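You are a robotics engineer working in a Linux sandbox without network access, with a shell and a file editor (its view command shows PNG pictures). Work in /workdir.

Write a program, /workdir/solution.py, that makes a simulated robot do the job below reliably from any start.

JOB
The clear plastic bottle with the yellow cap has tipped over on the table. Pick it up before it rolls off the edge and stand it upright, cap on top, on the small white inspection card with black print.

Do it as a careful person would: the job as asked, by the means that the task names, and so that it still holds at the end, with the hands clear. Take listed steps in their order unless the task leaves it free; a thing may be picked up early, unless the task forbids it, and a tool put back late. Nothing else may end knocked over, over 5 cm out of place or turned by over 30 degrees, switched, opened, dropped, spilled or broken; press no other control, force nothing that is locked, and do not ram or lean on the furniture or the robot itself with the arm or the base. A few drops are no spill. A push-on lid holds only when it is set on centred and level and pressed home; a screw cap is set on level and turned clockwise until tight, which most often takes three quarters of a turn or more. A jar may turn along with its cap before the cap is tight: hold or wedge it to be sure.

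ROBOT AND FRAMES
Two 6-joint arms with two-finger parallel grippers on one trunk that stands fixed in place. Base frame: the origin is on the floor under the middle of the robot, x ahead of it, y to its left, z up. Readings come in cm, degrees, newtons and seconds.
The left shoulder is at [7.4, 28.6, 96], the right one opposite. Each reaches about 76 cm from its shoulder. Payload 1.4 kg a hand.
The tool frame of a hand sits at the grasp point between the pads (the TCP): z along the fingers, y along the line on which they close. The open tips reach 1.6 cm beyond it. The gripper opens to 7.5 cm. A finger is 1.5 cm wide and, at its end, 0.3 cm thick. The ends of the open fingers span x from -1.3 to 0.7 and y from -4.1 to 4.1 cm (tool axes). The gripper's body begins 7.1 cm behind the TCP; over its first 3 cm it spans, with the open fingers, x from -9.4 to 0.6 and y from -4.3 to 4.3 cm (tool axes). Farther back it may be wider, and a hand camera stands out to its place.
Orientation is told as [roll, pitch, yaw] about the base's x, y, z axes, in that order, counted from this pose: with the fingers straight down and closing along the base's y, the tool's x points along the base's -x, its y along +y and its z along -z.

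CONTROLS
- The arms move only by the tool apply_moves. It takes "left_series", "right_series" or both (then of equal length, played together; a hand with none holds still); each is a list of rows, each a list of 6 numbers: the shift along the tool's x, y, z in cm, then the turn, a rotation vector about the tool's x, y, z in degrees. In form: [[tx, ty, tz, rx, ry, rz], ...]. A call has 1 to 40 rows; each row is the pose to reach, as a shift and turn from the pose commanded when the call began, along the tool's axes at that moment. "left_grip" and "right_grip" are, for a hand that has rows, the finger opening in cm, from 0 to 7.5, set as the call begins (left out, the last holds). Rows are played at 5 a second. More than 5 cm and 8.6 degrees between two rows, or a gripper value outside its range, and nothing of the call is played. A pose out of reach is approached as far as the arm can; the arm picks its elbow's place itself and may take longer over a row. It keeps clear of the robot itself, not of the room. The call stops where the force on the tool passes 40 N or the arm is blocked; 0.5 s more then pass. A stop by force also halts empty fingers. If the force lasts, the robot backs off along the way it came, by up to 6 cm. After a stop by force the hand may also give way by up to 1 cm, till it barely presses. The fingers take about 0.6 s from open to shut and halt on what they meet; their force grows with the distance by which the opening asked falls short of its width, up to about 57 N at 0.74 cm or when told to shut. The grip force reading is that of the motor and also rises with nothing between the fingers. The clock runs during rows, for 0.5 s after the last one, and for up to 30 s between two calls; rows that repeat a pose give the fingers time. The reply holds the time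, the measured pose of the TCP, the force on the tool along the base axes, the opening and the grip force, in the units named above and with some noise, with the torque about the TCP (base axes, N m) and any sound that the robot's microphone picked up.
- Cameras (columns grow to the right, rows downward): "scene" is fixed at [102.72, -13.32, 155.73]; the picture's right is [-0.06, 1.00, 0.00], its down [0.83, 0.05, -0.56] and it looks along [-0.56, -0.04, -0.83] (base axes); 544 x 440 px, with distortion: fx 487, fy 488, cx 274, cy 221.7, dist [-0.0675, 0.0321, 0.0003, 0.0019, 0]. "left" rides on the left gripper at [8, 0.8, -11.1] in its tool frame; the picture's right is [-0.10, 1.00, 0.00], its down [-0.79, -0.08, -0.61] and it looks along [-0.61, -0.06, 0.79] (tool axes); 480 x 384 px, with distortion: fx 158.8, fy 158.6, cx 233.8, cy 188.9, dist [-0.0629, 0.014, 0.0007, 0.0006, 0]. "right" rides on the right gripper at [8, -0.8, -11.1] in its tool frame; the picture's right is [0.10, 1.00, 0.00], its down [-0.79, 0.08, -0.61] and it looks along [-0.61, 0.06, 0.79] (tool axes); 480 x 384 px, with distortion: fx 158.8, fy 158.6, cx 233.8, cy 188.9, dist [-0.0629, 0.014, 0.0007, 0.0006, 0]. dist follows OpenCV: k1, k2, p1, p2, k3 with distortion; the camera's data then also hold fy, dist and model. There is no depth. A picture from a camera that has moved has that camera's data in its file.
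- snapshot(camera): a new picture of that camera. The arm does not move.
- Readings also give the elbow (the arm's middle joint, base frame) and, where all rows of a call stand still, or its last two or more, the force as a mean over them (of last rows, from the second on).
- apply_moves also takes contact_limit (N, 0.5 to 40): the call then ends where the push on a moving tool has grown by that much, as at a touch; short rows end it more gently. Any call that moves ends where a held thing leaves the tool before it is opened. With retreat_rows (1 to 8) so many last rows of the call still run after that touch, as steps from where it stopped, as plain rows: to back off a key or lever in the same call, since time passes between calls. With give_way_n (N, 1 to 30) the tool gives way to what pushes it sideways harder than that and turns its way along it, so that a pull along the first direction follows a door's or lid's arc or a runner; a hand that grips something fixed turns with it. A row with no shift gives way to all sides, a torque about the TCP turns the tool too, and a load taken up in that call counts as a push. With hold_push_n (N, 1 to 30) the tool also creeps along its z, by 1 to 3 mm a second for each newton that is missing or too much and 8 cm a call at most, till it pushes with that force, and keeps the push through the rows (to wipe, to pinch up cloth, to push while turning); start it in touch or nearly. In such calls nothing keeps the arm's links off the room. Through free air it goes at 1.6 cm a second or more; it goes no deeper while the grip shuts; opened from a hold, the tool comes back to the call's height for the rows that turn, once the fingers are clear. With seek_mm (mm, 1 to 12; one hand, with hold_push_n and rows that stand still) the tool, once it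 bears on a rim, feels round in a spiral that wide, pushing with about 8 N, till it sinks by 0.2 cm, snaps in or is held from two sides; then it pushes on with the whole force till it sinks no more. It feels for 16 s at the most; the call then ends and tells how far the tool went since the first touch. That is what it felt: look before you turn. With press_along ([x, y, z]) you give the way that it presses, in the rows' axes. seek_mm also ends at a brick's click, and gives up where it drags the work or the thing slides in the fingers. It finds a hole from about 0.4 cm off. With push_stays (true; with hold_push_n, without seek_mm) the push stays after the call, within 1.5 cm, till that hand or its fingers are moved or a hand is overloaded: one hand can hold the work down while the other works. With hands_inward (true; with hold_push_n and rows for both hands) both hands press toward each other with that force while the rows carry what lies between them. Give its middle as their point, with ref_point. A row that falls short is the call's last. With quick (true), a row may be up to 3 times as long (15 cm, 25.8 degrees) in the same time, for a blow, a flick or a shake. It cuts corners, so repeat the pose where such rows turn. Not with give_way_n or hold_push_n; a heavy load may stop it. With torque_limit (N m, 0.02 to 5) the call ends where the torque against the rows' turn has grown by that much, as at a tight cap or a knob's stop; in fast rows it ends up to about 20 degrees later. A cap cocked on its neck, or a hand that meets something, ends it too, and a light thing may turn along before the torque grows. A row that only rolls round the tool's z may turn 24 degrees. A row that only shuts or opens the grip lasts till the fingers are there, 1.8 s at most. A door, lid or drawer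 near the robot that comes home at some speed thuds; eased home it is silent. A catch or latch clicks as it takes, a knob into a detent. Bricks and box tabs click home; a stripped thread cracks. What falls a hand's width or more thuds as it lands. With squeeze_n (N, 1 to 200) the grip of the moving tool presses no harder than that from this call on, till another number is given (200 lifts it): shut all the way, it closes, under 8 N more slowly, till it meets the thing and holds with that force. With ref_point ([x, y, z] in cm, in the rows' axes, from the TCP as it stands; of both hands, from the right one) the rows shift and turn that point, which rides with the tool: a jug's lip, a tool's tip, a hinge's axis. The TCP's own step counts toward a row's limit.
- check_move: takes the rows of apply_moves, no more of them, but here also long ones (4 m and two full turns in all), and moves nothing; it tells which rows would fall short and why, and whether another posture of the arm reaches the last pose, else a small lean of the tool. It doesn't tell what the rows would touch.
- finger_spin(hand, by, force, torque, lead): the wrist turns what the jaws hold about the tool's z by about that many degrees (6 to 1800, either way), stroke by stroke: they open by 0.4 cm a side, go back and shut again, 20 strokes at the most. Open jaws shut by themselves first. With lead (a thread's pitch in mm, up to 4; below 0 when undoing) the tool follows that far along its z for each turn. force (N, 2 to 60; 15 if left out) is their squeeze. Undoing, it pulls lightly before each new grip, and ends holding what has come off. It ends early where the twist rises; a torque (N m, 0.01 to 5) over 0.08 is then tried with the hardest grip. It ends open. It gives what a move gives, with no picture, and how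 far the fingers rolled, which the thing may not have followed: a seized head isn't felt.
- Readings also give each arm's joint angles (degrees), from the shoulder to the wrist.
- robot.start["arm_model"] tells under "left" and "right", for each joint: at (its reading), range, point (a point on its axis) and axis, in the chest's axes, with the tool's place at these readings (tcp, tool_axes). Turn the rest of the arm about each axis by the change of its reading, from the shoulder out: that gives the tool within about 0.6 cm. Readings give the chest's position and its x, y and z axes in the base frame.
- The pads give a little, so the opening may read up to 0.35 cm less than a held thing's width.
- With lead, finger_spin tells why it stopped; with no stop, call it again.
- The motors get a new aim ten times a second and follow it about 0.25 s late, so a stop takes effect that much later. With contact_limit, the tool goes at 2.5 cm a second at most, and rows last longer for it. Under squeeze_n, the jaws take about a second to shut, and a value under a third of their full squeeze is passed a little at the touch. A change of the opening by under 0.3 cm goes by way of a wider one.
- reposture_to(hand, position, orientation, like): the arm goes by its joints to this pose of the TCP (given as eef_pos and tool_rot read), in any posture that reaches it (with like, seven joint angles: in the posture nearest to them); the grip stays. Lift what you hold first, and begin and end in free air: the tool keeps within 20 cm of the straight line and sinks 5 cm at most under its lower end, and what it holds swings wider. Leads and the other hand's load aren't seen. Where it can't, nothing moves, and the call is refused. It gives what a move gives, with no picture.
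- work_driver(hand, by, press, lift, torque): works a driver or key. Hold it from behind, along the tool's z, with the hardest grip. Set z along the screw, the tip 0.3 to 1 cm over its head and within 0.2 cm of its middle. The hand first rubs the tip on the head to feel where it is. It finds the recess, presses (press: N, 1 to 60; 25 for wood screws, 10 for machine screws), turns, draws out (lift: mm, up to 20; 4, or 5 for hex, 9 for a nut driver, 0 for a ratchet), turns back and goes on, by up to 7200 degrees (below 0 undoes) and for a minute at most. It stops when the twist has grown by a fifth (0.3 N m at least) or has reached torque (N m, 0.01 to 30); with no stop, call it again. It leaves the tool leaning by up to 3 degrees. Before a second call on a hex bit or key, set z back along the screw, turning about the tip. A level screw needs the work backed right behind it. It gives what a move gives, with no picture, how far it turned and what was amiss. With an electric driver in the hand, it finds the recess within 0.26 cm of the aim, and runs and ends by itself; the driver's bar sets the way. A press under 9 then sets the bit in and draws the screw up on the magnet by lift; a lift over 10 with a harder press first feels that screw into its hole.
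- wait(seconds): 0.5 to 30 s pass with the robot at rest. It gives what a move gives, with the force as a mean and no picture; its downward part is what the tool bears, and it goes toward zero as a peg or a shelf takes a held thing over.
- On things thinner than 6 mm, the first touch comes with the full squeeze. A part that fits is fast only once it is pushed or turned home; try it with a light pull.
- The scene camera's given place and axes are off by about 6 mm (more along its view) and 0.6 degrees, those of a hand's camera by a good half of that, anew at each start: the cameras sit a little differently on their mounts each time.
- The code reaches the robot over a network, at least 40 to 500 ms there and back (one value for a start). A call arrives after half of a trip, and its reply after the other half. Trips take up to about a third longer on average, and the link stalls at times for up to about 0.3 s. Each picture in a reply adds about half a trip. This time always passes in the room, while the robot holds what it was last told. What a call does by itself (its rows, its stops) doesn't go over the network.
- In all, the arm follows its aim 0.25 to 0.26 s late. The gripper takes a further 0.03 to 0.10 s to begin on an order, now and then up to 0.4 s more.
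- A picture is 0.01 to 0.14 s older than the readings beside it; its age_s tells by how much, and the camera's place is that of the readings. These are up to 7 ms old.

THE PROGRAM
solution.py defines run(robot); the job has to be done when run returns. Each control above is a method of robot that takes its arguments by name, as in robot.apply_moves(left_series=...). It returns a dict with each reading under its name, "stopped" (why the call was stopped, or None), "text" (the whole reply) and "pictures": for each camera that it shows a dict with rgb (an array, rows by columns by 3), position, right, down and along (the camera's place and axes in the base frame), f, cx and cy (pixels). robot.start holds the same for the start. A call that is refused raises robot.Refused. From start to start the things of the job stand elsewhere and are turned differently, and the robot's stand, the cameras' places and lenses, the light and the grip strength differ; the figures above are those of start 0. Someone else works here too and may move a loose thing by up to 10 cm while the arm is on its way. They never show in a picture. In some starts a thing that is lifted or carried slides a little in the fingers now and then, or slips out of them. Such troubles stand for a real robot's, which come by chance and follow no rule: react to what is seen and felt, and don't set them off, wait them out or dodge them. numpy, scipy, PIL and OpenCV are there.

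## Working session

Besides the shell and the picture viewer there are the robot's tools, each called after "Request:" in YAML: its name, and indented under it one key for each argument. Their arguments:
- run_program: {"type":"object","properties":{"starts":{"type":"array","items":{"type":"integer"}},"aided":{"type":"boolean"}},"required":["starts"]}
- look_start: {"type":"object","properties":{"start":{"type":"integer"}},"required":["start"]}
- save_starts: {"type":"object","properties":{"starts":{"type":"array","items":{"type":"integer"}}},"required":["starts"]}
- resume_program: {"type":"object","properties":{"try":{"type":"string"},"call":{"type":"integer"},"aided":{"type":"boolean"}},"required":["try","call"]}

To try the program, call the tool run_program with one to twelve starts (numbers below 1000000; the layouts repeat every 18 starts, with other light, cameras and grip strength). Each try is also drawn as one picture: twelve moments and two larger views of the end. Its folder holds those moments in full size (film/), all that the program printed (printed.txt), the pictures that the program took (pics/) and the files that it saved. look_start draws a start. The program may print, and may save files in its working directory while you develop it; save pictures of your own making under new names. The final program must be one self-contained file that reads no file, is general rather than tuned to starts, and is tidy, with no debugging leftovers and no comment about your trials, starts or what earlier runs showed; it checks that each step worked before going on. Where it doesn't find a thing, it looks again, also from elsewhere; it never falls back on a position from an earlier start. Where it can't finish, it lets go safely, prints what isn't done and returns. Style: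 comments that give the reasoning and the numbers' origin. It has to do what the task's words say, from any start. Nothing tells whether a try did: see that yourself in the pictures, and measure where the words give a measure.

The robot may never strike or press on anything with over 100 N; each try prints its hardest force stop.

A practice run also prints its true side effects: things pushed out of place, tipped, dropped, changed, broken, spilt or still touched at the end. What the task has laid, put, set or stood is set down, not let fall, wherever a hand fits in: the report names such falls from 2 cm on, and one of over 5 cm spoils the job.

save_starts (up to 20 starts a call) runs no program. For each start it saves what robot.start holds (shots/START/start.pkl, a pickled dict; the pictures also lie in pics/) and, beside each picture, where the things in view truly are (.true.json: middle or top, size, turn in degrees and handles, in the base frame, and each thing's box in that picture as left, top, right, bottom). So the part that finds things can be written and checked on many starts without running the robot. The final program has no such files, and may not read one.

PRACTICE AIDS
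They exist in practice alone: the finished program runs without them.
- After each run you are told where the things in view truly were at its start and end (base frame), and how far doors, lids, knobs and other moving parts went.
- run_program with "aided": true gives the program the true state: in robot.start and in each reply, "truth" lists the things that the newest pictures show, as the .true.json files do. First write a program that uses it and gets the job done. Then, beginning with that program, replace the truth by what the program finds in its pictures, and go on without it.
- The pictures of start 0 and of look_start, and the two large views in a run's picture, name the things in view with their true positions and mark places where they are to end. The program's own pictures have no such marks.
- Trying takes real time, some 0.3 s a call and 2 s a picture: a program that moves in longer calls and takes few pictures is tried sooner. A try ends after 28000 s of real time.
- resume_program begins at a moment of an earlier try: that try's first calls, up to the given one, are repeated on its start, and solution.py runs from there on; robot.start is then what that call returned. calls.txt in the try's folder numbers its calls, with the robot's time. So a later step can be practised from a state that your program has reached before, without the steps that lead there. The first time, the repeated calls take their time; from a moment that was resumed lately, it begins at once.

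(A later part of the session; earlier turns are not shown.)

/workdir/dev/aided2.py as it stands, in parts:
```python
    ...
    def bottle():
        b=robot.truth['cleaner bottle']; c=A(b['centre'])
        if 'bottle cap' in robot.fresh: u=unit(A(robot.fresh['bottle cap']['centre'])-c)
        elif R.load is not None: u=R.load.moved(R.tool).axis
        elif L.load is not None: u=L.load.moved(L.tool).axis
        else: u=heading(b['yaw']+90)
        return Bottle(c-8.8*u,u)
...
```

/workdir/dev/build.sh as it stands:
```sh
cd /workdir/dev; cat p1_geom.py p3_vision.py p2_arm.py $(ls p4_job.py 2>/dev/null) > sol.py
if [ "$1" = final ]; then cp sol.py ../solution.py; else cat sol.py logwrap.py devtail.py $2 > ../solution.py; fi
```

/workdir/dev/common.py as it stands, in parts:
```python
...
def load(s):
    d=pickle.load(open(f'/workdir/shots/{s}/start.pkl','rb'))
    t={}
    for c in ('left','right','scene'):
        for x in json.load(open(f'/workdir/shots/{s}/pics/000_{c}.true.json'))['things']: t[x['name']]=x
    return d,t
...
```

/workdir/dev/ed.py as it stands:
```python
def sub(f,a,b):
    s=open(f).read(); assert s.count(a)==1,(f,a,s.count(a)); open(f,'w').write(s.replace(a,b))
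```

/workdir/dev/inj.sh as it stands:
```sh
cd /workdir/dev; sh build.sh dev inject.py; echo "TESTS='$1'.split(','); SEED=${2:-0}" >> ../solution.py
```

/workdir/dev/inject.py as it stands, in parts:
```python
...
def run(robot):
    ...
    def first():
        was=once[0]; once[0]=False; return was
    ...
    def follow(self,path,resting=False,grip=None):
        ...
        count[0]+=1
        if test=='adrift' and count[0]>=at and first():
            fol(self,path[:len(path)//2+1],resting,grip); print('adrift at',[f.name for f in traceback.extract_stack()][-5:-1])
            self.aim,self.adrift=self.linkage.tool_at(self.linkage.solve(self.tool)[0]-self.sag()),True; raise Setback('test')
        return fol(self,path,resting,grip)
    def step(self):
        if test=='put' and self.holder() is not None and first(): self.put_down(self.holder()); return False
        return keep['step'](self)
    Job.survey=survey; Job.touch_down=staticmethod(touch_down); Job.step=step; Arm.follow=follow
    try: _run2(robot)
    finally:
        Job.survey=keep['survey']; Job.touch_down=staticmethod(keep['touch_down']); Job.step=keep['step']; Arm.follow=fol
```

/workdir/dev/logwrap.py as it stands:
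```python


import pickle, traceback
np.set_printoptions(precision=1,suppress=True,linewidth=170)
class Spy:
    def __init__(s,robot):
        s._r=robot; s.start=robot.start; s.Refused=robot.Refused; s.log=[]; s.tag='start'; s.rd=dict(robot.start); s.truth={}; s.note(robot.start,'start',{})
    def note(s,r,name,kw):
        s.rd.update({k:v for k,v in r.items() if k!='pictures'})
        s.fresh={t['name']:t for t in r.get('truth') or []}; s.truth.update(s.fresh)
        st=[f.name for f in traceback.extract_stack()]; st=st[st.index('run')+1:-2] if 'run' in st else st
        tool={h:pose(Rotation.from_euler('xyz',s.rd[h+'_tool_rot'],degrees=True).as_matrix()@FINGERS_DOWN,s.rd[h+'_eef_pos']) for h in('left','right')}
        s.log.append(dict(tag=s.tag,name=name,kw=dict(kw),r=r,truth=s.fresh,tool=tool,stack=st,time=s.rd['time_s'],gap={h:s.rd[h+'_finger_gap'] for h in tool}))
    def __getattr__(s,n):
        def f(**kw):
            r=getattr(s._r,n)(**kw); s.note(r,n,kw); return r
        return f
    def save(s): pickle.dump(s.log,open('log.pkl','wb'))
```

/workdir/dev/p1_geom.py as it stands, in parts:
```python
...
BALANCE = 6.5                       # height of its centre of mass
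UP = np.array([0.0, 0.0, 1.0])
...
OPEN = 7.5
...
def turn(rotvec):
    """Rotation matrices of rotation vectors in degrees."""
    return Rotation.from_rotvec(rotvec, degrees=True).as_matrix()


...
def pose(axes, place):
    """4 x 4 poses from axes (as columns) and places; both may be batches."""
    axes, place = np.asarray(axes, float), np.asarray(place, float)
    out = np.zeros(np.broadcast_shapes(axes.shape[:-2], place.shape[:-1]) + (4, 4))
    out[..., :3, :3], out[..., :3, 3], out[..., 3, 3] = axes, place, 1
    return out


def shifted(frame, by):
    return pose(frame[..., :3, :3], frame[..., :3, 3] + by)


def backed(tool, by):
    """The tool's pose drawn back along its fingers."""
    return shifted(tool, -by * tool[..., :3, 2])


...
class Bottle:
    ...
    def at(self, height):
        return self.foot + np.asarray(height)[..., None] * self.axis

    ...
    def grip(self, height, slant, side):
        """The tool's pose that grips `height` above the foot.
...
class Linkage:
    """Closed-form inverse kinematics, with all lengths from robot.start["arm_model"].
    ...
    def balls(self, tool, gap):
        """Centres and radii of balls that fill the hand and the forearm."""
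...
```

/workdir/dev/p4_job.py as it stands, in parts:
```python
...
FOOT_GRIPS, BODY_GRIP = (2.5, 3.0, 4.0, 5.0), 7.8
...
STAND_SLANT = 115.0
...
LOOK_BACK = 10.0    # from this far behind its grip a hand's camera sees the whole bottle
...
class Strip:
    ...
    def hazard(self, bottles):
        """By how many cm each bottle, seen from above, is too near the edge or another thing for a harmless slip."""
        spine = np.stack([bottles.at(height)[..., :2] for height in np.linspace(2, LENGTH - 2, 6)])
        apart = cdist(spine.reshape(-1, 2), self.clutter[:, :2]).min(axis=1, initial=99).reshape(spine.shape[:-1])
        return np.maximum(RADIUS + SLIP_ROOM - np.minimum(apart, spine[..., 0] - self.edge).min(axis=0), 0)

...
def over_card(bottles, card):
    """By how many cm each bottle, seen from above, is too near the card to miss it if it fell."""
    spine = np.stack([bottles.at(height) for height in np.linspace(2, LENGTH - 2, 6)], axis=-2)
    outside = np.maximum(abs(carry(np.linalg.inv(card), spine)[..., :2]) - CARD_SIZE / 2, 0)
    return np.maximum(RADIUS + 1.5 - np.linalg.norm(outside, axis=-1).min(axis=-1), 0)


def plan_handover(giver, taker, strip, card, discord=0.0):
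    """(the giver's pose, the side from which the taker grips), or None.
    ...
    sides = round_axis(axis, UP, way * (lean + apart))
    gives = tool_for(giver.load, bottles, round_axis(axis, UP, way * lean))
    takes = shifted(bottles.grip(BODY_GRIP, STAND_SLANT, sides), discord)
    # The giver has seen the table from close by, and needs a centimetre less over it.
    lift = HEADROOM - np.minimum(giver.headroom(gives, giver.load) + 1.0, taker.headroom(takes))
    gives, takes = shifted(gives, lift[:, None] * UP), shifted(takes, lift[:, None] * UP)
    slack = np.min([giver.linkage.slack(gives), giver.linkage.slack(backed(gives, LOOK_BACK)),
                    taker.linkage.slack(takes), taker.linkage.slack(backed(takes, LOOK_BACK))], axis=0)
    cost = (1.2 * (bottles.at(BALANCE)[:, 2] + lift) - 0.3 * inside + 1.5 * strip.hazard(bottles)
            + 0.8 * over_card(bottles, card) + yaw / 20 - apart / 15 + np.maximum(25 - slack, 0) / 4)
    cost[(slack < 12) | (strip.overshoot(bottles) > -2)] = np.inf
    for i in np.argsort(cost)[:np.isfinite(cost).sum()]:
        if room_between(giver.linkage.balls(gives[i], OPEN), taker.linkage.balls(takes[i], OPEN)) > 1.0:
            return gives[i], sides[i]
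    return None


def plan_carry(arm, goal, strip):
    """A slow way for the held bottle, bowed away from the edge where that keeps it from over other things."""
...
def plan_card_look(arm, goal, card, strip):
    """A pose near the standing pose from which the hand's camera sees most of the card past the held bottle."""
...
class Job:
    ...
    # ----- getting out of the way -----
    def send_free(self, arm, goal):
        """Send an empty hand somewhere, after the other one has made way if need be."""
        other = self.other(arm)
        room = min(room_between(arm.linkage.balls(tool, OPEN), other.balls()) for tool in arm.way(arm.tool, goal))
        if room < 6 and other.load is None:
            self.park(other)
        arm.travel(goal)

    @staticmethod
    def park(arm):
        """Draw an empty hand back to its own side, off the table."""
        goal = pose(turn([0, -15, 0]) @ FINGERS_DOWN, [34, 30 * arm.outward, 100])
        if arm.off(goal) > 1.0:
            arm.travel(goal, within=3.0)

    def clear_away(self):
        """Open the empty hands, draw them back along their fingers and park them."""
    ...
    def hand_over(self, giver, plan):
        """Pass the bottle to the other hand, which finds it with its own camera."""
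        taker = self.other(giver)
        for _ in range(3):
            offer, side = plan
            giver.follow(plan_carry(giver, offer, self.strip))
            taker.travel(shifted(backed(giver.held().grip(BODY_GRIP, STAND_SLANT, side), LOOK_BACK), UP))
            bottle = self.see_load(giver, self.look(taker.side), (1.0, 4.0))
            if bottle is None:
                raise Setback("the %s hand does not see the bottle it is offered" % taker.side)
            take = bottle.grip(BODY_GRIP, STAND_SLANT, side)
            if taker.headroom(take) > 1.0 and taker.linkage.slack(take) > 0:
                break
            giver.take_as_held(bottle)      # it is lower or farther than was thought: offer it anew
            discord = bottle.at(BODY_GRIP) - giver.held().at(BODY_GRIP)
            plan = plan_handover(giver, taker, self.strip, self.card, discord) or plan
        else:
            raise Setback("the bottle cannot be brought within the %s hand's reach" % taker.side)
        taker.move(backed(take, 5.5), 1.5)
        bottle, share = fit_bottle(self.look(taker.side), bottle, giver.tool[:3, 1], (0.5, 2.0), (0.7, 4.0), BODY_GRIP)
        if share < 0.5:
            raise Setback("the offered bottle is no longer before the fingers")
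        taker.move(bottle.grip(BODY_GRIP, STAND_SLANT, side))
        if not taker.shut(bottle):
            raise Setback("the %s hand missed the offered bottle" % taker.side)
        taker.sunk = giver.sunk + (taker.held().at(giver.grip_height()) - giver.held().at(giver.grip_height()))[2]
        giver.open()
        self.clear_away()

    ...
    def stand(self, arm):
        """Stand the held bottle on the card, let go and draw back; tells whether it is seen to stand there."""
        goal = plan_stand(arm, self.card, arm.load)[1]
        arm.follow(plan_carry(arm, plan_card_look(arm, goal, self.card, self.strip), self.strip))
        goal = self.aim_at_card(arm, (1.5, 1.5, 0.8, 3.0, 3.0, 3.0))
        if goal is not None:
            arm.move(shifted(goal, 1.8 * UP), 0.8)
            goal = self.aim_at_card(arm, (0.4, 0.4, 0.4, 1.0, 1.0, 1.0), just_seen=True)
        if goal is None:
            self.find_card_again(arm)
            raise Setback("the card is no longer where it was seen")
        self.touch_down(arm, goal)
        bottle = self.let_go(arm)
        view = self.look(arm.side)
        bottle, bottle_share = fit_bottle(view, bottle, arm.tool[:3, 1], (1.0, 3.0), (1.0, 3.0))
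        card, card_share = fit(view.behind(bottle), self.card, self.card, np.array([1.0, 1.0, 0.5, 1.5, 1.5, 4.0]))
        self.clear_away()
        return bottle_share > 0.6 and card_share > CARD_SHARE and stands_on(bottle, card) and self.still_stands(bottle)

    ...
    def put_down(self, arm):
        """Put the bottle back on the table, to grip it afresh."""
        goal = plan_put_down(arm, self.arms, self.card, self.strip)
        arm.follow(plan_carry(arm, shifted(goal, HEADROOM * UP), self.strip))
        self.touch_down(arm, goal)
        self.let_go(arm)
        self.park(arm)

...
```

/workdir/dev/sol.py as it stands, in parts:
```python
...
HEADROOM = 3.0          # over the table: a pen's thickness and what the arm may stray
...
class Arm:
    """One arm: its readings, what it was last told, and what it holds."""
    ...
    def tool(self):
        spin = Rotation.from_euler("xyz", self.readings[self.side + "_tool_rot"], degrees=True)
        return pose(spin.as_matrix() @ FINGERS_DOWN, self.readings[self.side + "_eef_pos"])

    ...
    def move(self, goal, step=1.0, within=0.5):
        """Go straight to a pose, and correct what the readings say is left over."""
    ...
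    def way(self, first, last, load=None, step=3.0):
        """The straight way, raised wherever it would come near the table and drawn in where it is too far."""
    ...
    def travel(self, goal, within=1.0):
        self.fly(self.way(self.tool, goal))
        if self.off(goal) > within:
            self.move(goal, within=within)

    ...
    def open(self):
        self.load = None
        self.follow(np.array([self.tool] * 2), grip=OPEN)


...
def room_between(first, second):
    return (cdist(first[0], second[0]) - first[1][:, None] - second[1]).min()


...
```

```bash
cd /workdir/dev && cat > cl.py <<'E'
import pickle,glob,sys,numpy as np, sol as S, collections
R=collections.defaultdict(list)
for f in sorted(sum((glob.glob(f'/workdir/runs/{p}/log.pkl') for p in sys.argv[1:]),[])):
    L=pickle.load(open(f,'rb')); K={h:S.Linkage(L[0]['r'],h) for h in('left','right')}
    for i,e in enumerate(L):
        if e['name']!='apply_moves': continue
        h='left' if 'left_series' in e['kw'] else 'right'; g='left' if h=='right' else 'right'; p=L[i-1]
        rows=np.array(e['kw'][h+'_series']); P=p['tool'][h]@S.pose(S.turn(rows[:,3:]),rows[:,:3])
        ob=K[g].balls(p['tool'][g],p['gap'][g]); r=min(S.room_between(K[h].balls(T,e['gap'][h]),ob) for T in P)
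        mv=np.linalg.norm(e['tool'][g][:3,3]-p['tool'][g][:3,3])
        key='/'.join(x for x in e['stack'] if x not in('_run','run','_run2','work','attempt','step','follow','send','fly','f'))
        R[key].append((round(r,1),round(mv,1),f.split('/')[-2],i))
for k,v in sorted(R.items()):
    print(k.ljust(42),len(v),'room',[(float(a),c,d) for a,b,c,d in sorted(v)[:3]],'| other moved',[(float(b),c,d) for a,b,c,d in sorted(v,key=lambda x:-x[1])[:2]])
E
python cl.py '019*' '02[023]*'; ls ../runs/023_start139/film
```

```text
clear_away                                 14 room [(0.5, '023_start139', 25), (6.3, '020_start108', 9), (8.1, '023_start146', 9)] | other moved [(0.0, '019_start14', 9), (0.0, '019_start14', 21)]
clear_away/open                            13 room [(10.9, '020_start108', 8), (13.1, '023_start146', 8), (15.5, '020_start115', 12)] | other moved [(0.0, '019_start14', 8), (0.0, '019_start14', 20)]
clear_away/park/travel                     20 room [(4.6, '023_start139', 26), (6.9, '020_start108', 10), (8.6, '023_start146', 10)] | other moved [(0.0, '019_start14', 10), (0.0, '019_start14', 11)]
clear_away/park/travel/move                1 room [(44.6, '019_start14', 55)] | other moved [(0.0, '019_start14', 55)]
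hand_over                                  284 room [(-2.1, '023_start139', 19), (-1.8, '023_start139', 18), (-1.4, '023_start139', 20)] | other moved [(1.4, '023_start139', 20), (1.0, '023_start139', 18)]
hand_over/clear_away                       47 room [(1.0, '023_start139', 40), (1.2, '023_start146', 50), (1.5, '019_start14', 47)] | other moved [(0.9, '023_start137', 20), (0.7, '023_start132', 21)]
hand_over/clear_away/park/travel           47 room [(4.1, '019_start3', 21), (4.4, '020_start119', 21), (4.4, '019_start21', 20)] | other moved [(1.1, '019_start28', 22), (0.6, '020_start114', 22)]
hand_over/move                             109 room [(-0.6, '023_start137', 17), (-0.5, '023_start139', 37), (0.1, '019_start14', 44)] | other moved [(0.9, '022_start128', 20), (0.7, '023_start137', 17)]
hand_over/open                             47 room [(1.1, '019_start14', 46), (1.1, '023_start139', 39), (1.2, '019_start21', 18)] | other moved [(1.2, '022_start125', 19), (1.2, '022_start126', 21)]
hand_over/shut                             47 room [(-0.1, '023_start146', 48), (0.2, '023_start139', 38), (0.3, '023_start137', 18)] | other moved [(0.5, '022_start131', 23), (0.3, '020_start113', 18)]
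hand_over/travel                           51 room [(-0.5, '023_start139', 21), (1.4, '022_start131', 18), (2.7, '023_start137', 13)] | other moved [(10.1, '023_start139', 21), (0.2, '022_start120', 26)]
hand_over/travel/move                      3 room [(0.1, '023_start139', 22), (0.2, '023_start139', 23), (0.4, '023_start139', 24)] | other moved [(0.3, '023_start139', 24), (0.1, '023_start139', 23)]
pick                                       65 room [(10.4, '020_start108', 7), (10.7, '023_start132', 7), (10.7, '023_start144', 7)] | other moved [(0.0, '019_start0', 7), (0.0, '019_start0', 25)]
pick/move                                  131 room [(6.5, '023_start132', 3), (6.6, '019_start0', 3), (6.6, '020_start110', 5)] | other moved [(0.0, '019_start0', 3), (0.0, '019_start0', 5)]
pick/send_free/park/travel                 5 room [(5.5, '019_start22', 1), (6.0, '023_start134', 1), (6.5, '020_start112', 1)] | other moved [(0.0, '019_start22', 1), (0.0, '020_start112', 1)]
pick/send_free/travel                      65 room [(5.9, '023_start144', 1), (6.0, '020_start110', 3), (6.2, '023_start132', 1)] | other moved [(0.0, '019_start0', 1), (0.0, '019_start0', 19)]
pick/shut                                  65 room [(11.7, '020_start108', 6), (12.1, '023_start144', 6), (12.5, '019_start0', 6)] | other moved [(0.0, '019_start0', 6), (0.0, '019_start0', 24)]
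put_down                                   14 room [(11.4, '019_start0', 9), (11.5, '019_start0', 8), (15.1, '019_start20', 9)] | other moved [(0.0, '019_start0', 8), (0.0, '019_start0', 9)]
put_down/let_go                            4 room [(5.6, '019_start0', 16), (10.1, '019_start20', 16), (26.6, '019_start5', 19)] | other moved [(0.0, '019_start0', 16), (0.0, '019_start20', 16)]
put_down/let_go/open                       4 room [(12.5, '019_start0', 14), (16.8, '019_start20', 14), (30.3, '019_start5', 17)] | other moved [(0.0, '019_start0', 14), (0.0, '019_start20', 14)]
put_down/park/travel                       4 room [(6.1, '019_start0', 17), (10.0, '019_start20', 17), (26.7, '019_start5', 20)] | other moved [(0.0, '019_start0', 17), (0.0, '019_start20', 17)]
put_down/touch_down/touch_down             16 room [(12.0, '019_start0', 10), (12.1, '019_start0', 13), (12.3, '019_start0', 11)] | other moved [(0.0, '019_start0', 10), (0.0, '019_start0', 11)]
stand                                      312 room [(27.3, '019_start14', 64), (27.6, '022_start128', 25), (27.7, '019_start14', 65)] | other moved [(0.1, '020_start118', 40), (0.1, '022_start123', 36)]
stand/clear_away                           44 room [(20.0, '022_start124', 41), (25.5, '022_start127', 40), (25.6, '020_start109', 41)] | other moved [(0.0, '019_start0', 60), (0.0, '019_start14', 79)]
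stand/clear_away/park/travel               48 room [(21.4, '022_start124', 42), (25.7, '022_start127', 41), (25.9, '020_start109', 42)] | other moved [(0.1, '022_start125', 40), (0.0, '019_start0', 61)]
stand/let_go                               48 room [(19.7, '022_start124', 39), (25.9, '020_start109', 39), (26.1, '022_start127', 38)] | other moved [(0.1, '019_start22', 47), (0.1, '020_start116', 35)]
stand/let_go/open                          48 room [(21.7, '022_start124', 37), (28.6, '020_start109', 37), (28.6, '022_start127', 36)] | other moved [(0.0, '019_start0', 56), (0.0, '019_start14', 75)]
stand/move                                 116 room [(21.2, '022_start124', 32), (25.1, '022_start124', 31), (28.0, '020_start109', 31)] | other moved [(0.0, '019_start0', 50), (0.0, '019_start0', 51)]
stand/touch_down                           130 room [(21.6, '022_start124', 34), (21.6, '022_start124', 36), (21.8, '022_start124', 35)] | other moved [(0.1, '023_start134', 34), (0.1, '023_start141', 34)]
stand/touch_down/touch_down                43 room [(36.8, '019_start22', 41), (36.8, '019_start22', 42), (36.9, '019_start22', 43)] | other moved [(0.0, '019_start0', 53), (0.0, '019_start0', 54)]
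survey/overviews/send_free/travel          2 room [(11.0, '020_start110', 1), (13.1, '022_start124', 1)] | other moved [(0.0, '020_start110', 1), (0.0, '022_start124', 1)]
00_0s.png
01_12s.png
02_23s.png
03_35s.png
04_50s.png
05_62s.png
06_82s.png
07_94s.png
08_105s.png
09_120s.png
10_134s.png
11_139s.png
```

```bash
cd /workdir/dev && python - <<'E'
from ed import sub
sub('p4_job.py',"""            plan = plan_handover(giver, taker, self.strip, self.card, discord) or plan
""","""            plan = plan_handover(giver, taker, self.strip, self.card, discord) or plan
            self.clear_away()               # the giver moves only with the taker out of its way
""")
sub('p4_job.py',"""        taker.move(bottle.grip(BODY_GRIP, STAND_SLANT, side))
""","""        # A little short, because 0.5 cm too deep the gripper's body would meet the cap.
        taker.move(backed(bottle.grip(BODY_GRIP, STAND_SLANT, side), 0.3))
""")
sub('p4_job.py',"""    cost = (1.2 * (bottles.at(BALANCE)[:, 2] + lift) - 0.3 * inside + 1.5 * strip.hazard(bottles)
            + 0.8 * over_card(bottles, card) + yaw / 20 - apart / 15 + np.maximum(25 - slack, 0) / 4)
""","""    travel = cdist(gives[:, :3, 3], [giver.tool[:3, 3], card[:3, 3]]).sum(axis=1)
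    cost = (1.2 * (bottles.at(BALANCE)[:, 2] + lift) - 0.3 * inside + 1.5 * strip.hazard(bottles)
            + 0.8 * over_card(bottles, card) + yaw / 20 - apart / 12 + np.maximum(27 - slack, 0) / 3 + travel / 15)
""")
E
sh build.sh; python ev10.py | cut -c1-150
```

```text
 0 edge 57 [ 3. 24. -8.] com [66.8  4.2 86.1] yaw -65 rise 10 side 85 pad   0 pen 6.1 card 17.9 in 7.8 room g 2.0 t 4.0 slack 35 28 spare 3.5 [ 18.  7
 1 edge 57 [ 5. 48. -4.] com [65.9  4.5 84. ] yaw -65 rise 20 side 85 pad  -0 pen 6.5 card 0.0 in 6.8 room g 3.1 t 3.0 slack 26 34 spare 4.3 [ 20.  72
 2 edge 58 [ 4. 24. -8.] com [69.3  3.9 86. ] yaw -72 rise 10 side 95 pad  10 pen 6.6 card 10.4 in 9.6 room g 2.1 t 3.0 slack 25 19 spare 2.4 [ 18.  8
 3 edge 53 [ 5. 51.  0.] com [63.1 -6.3 83. ] yaw -45 rise 20 side 76 pad  -9 pen 16.0 card 4.2 in 7.3 room g 2.0 t 3.0 slack 31 27 spare 3.4 [ 7. 70.
 4 edge 58 [ 4. 24. -4.] com [68.4  5.9 86. ] yaw -72 rise 10 side 95 pad  10 pen 4.9 card 4.6 in 8.6 room g 2.1 t 3.0 slack 31 21 spare 2.6 [ 21.  82
 5 edge 50 [ 5. 39. -8.] com [64.9 -3.1 83.5] yaw -55 rise 15 side 76 pad -10 pen 7.8 card 7.9 in 12.1 room g 2.1 t 3.0 slack 30 32 spare 4.1 [ 11.  7
 6 edge 51 [ 5. 36. -8.] com [65.  -5.1 84.2] yaw -55 rise 15 side 76 pad -10 pen 6.9 card 5.3 in 11.1 room g 2.0 t 3.7 slack 30 34 spare 4.3 [  9.  6
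 7 edge 56 [ 5. 39. -8.] com [68.1  4.2 84.9] yaw -72 rise 20 side 95 pad   9 pen 5.8 card 5.7 in 10.6 room g 2.1 t 3.0 slack 29 29 spare 3.7 [ 19.  7
 8 edge 57 [ 5. 36. -4.] com [65.8 -9.1 84.2] yaw -55 rise 15 side 80 pad  10 pen 5.4 card 4.1 in 6.1 room g 2.0 t 3.1 slack 30 33 spare 4.2 [  4.  71
 9 edge 60 [ 5. 39.  0.] com [68.3  4.2 84.9] yaw -72 rise 20 side 95 pad   9 pen 7.3 card 6.4 in 6.6 room g 2.1 t 3.0 slack 27 28 spare 3.5 [ 19.  77
10 edge 57 [ 5. 45.  0.] com [65.9 -5.  84. ] yaw -55 rise 20 side 85 pad  -0 pen 9.6 card 4.3 in 6.1 room g 2.7 t 3.0 slack 27 32 spare 4.0 [  9.  72
11 edge 56 [ 5. 51.  0.] com [64.2  1.  83. ] yaw -55 rise 20 side 76 pad  -9 pen 16.1 card 0.0 in 6.1 room g 2.0 t 3.0 slack 28 32 spare 4.0 [ 16.  7
12 edge 56 [ 4. 33. -4.] com [67.9  5.9 84.5] yaw -72 rise 10 side 80 pad  10 pen 6.8 card 6.7 in 10.6 room g 2.8 t 3.0 slack 28 25 spare 3.1 [ 21.  7
13 edge 58 [ 4. 33. -8.] com [69.6  2.2 86.5] yaw -72 rise 20 side 95 pad   9 pen 6.2 card 12.9 in 10.6 room g 2.0 t 4.6 slack 24 25 spare 3.1 [ 17.  
14 edge 55 [ 5. 48.  0.] com [67.3  6.2 83.5] yaw -72 rise 20 side 81 pad   9 pen 6.7 card 2.8 in 10.6 room g 2.6 t 3.0 slack 26 28 spare 3.5 [ 23.  7
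15 edge 57 [ 4. 36. -4.] com [68.6  4.2 85.8] yaw -72 rise 20 side 95 pad   9 pen 5.6 card 3.5 in 10.6 room g 2.0 t 3.9 slack 31 27 spare 3.3 [ 19.  7
16 edge 52 [ 5. 51.  0.] com [62.8 -6.3 83. ] yaw -45 rise 20 side 76 pad  -9 pen 22.5 card 5.4 in 7.3 room g 2.0 t 3.0 slack 33 29 spare 3.7 [ 8. 69.
17 edge 56 [ 5. 45.  0.] com [64.8 -3.  83.3] yaw -55 rise 20 side 76 pad  -9 pen 7.5 card 0.0 in 6.1 room g 2.0 t 3.3 slack 28 35 spare 4.4 [ 12.  68
[84.5  8.6  5.7  8.6] [83.   4.9  0.   6.1] [86.5 22.5 17.9 12.1]
[-148.  -88.    2.  -88.    2. -118.] [173. 118. 175.  88. 178. 118.]
```

```bash
cd /workdir/dev && python - <<'E'
from ed import sub
sub('p4_job.py',"""            self.clear_away()               # the giver moves only with the taker out of its way
""","")
sub('p4_job.py','''    def send_free(self, arm, goal):
        """Send an empty hand somewhere, after the other one has made way if need be."""
        other = self.other(arm)
        room = min(room_between(arm.linkage.balls(tool, OPEN), other.balls()) for tool in arm.way(arm.tool, goal))
        if room < 6 and other.load is None:
            self.park(other)
        arm.travel(goal)
''','''    def make_way(self, arm, path):
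        """Park the other hand if this one would come within 6 cm of it, twice what their readings may disagree by."""
        other = self.other(arm)
        if other.load is None and min(room_between(arm.linkage.balls(tool, OPEN), other.balls()) for tool in path) < 6:
            self.park(other)

    def send_free(self, arm, goal):
        self.make_way(arm, arm.way(arm.tool, goal))
        arm.travel(goal)

    def send_loaded(self, arm, goal):
        path = plan_carry(arm, goal, self.strip)
        self.make_way(arm, np.concatenate([path, backed(goal, LOOK_BACK)[None]]))   # it will draw back from there
        arm.follow(path)
''')
sub('p4_job.py',"giver.follow(plan_carry(giver, offer, self.strip))","self.send_loaded(giver, offer)")
sub('p4_job.py',"arm.follow(plan_carry(arm, plan_card_look(arm, goal, self.card, self.strip), self.strip))","self.send_loaded(arm, plan_card_look(arm, goal, self.card, self.strip))")
sub('p4_job.py',"arm.follow(plan_carry(arm, shifted(goal, HEADROOM * UP), self.strip))","self.send_loaded(arm, shifted(goal, HEADROOM * UP))")
sub('inject.py',"""    Job.survey=survey;""","""    hr=Arm.headroom
    def headroom(self,*a):
        if test=='reoffer' and traceback.extract_stack()[-2].name=='hand_over' and first(): return 0.
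        return hr(self,*a)
    Arm.headroom=headroom
    Job.survey=survey;""")
sub('inject.py',"Arm.follow=fol\n","Arm.follow=fol; Arm.headroom=hr\n")
E
sh inj.sh reoffer
```

```text
(no output)
```

Request:
run_program:
  starts: [139,131,128,137,146,149,150,151,152,153]
  aided: true

```text
start 139: the program ran to its end; ended at 99 s after 57 calls; force stops 0; side effects: none; picture: runs/024_start139/film.png
truly, at the start (base frame, cm): cleaner bottle middle [72.8, 0.9, 78.8], turned -90.0 degrees; inspection card middle [74.8, -23.4, 76.1], turned -178.0 degrees; pen middle [61.5, 1.6, 76.4], turned -90.0 degrees
truly, at the end (base frame, cm): cleaner bottle middle [74.7, -23.4, 85.0], turned -156.0 degrees; inspection card middle [74.9, -23.5, 76.1], turned -178.0 degrees; bottle cap middle [74.7, -23.4, 93.2], turned -156.0 degrees
TEST reoffer 0.89
Setback: the bottle has slid in the right hand.
The bottle stands on the card.

start 131: the program ran to its end; ended at 158 s after 97 calls; force stops 0; side effects: none; picture: runs/024_start131/film.png
truly, at the start (base frame, cm): cleaner bottle middle [67.7, -6.3, 78.8], turned -90.0 degrees; inspection card middle [65.3, -25.1, 76.1], turned -110.0 degrees; pen middle [56.5, -5.6, 76.4], turned -90.0 degrees
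truly, at the end (base frame, cm): cleaner bottle middle [65.4, -25.4, 85.0], turned 166.0 degrees; inspection card middle [65.2, -25.1, 76.1], turned -110.0 degrees; bottle cap middle [65.4, -25.4, 93.2], turned 166.0 degrees; pen middle [56.5, -5.6, 76.4], turned -90.0 degrees
TEST reoffer 0.96
Setback: the bottle slipped out of the left hand.
Setback: the bottle slipped out of the left hand.
Setback: the bottle has slid in the right hand.
Setback: the card is no longer where it was seen.
The bottle stands on the card.

start 128: the program ran to its end; ended at 107 s after 52 calls; force stops 0; side effects: none; picture: runs/024_start128/film.png
truly, at the start (base frame, cm): cleaner bottle middle [72.8, -1.4, 78.8], turned -90.0 degrees; inspection card middle [73.9, -17.5, 76.1], turned -165.0 degrees; pen middle [61.5, -0.7, 76.4], turned -90.0 degrees
truly, at the end (base frame, cm): cleaner bottle middle [74.2, -17.4, 85.0], turned -128.0 degrees; inspection card middle [74.1, -17.5, 76.1], turned -165.0 degrees; bottle cap middle [74.2, -17.4, 93.2], turned -128.0 degrees
TEST reoffer 0.6
The bottle stands on the card.

start 137: the program ran to its end; ended at 94 s after 49 calls; force stops 0; side effects: none; picture: runs/024_start137/film.png
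truly, at the start (base frame, cm): cleaner bottle middle [72.8, 26.7, 78.8], turned -89.0 degrees; inspection card middle [74.5, -5.3, 76.1], turned -13.0 degrees
truly, at the end (base frame, cm): cleaner bottle middle [74.5, -5.4, 85.0], turned -139.0 degrees; inspection card middle [74.5, -5.3, 76.1], turned -13.0 degrees; pen middle [61.5, 27.4, 76.4], turned -90.0 degrees
TEST reoffer 0.8
Setback: the card is no longer where it was seen.
The bottle stands on the card.

start 146: the program ran to its end; ended at 78 s after 48 calls; force stops 0; side effects: none; picture: runs/024_start146/film.png
truly, at the start (base frame, cm): cleaner bottle middle [72.8, -1.4, 78.8], turned -90.0 degrees; inspection card middle [73.9, -17.5, 76.1], turned -165.0 degrees; pen middle [61.5, -0.7, 76.4], turned -90.0 degrees
truly, at the end (base frame, cm): cleaner bottle middle [74.2, -17.7, 85.0], turned -126.0 degrees; inspection card middle [73.7, -17.6, 76.1], turned -165.0 degrees; bottle cap middle [74.2, -17.7, 93.2], turned -126.0 degrees
TEST reoffer 0.45
The bottle stands on the card.

start 149: the program ran to its end; ended at 82 s after 48 calls; force stops 0; side effects: none; picture: runs/024_start149/film.png
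truly, at the start (base frame, cm): cleaner bottle middle [67.7, -6.3, 78.8], turned -90.0 degrees; inspection card middle [65.3, -25.1, 76.1], turned -110.0 degrees; pen middle [56.5, -5.6, 76.4], turned -90.0 degrees
truly, at the end (base frame, cm): cleaner bottle middle [65.4, -25.3, 85.0], turned -145.0 degrees; inspection card middle [65.3, -25.2, 76.1], turned -110.0 degrees; bottle cap middle [65.4, -25.3, 93.2], turned -145.0 degrees; pen middle [56.5, -5.6, 76.4], turned -90.0 degrees
TEST reoffer 0.34
The bottle stands on the card.

start 150: the program ran to its end; ended at 81 s after 45 calls; force stops 0; side effects: none; picture: runs/024_start150/film.png
truly, at the start (base frame, cm): cleaner bottle middle [67.7, -6.4, 78.8], turned -90.0 degrees; inspection card middle [61.1, -20.5, 76.1], turned 174.0 degrees; pen middle [56.5, -5.7, 76.4], turned -90.0 degrees
truly, at the end (base frame, cm): cleaner bottle middle [61.1, -20.4, 85.0], turned -136.0 degrees; inspection card middle [60.9, -20.6, 76.1], turned 174.0 degrees; bottle cap middle [61.1, -20.4, 93.2], turned -136.0 degrees; pen middle [56.5, -5.7, 76.4], turned -90.0 degrees
TEST reoffer 0.89
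The bottle stands on the card.

start 151: the program ran to its end; ended at 79 s after 48 calls; force stops 0; side effects: none; picture: runs/024_start151/film.png
truly, at the start (base frame, cm): cleaner bottle middle [72.8, 3.9, 78.8], turned -90.0 degrees; inspection card middle [73.0, -16.4, 76.1], turned 148.0 degrees; pen middle [61.5, 4.6, 76.4], turned -90.0 degrees
truly, at the end (base frame, cm): cleaner bottle middle [73.3, -16.3, 85.0], turned -147.0 degrees; inspection card middle [72.8, -16.5, 76.1], turned 148.0 degrees; bottle cap middle [73.3, -16.3, 93.2], turned -147.0 degrees; pen middle [61.5, 4.6, 76.4], turned -90.0 degrees
TEST reoffer 0.36
The bottle stands on the card.

start 152: the program ran to its end; ended at 83 s after 46 calls; force stops 0; side effects: none; picture: runs/024_start152/film.png
truly, at the start (base frame, cm): cleaner bottle middle [72.8, 6.7, 78.8], turned -90.0 degrees; inspection card middle [64.0, -24.5, 76.1], turned -160.0 degrees; pen middle [61.5, 7.4, 76.4], turned -90.0 degrees
truly, at the end (base frame, cm): cleaner bottle middle [65.0, -24.4, 85.0], turned -152.0 degrees; inspection card middle [63.8, -24.5, 76.1], turned -160.0 degrees; bottle cap middle [65.0, -24.4, 93.2], turned -152.0 degrees; pen middle [61.5, 7.4, 76.4], turned -90.0 degrees
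TEST reoffer 0.99
The bottle stands on the card.

start 153: the program ran to its end; ended at 83 s after 49 calls; force stops 0; side effects: none; picture: runs/024_start153/film.png
truly, at the start (base frame, cm): cleaner bottle middle [77.8, 21.9, 78.8], turned -90.0 degrees; inspection card middle [73.7, -14.0, 76.1], turned -161.0 degrees
truly, at the end (base frame, cm): cleaner bottle middle [73.9, -13.9, 85.0], turned -147.0 degrees; inspection card middle [73.5, -14.1, 76.1], turned -161.0 degrees; pen middle [66.5, 22.6, 76.4], turned -90.0 degrees; bottle cap middle [73.9, -13.9, 93.2], turned -147.0 degrees
TEST reoffer 0.73
The bottle stands on the card.
```

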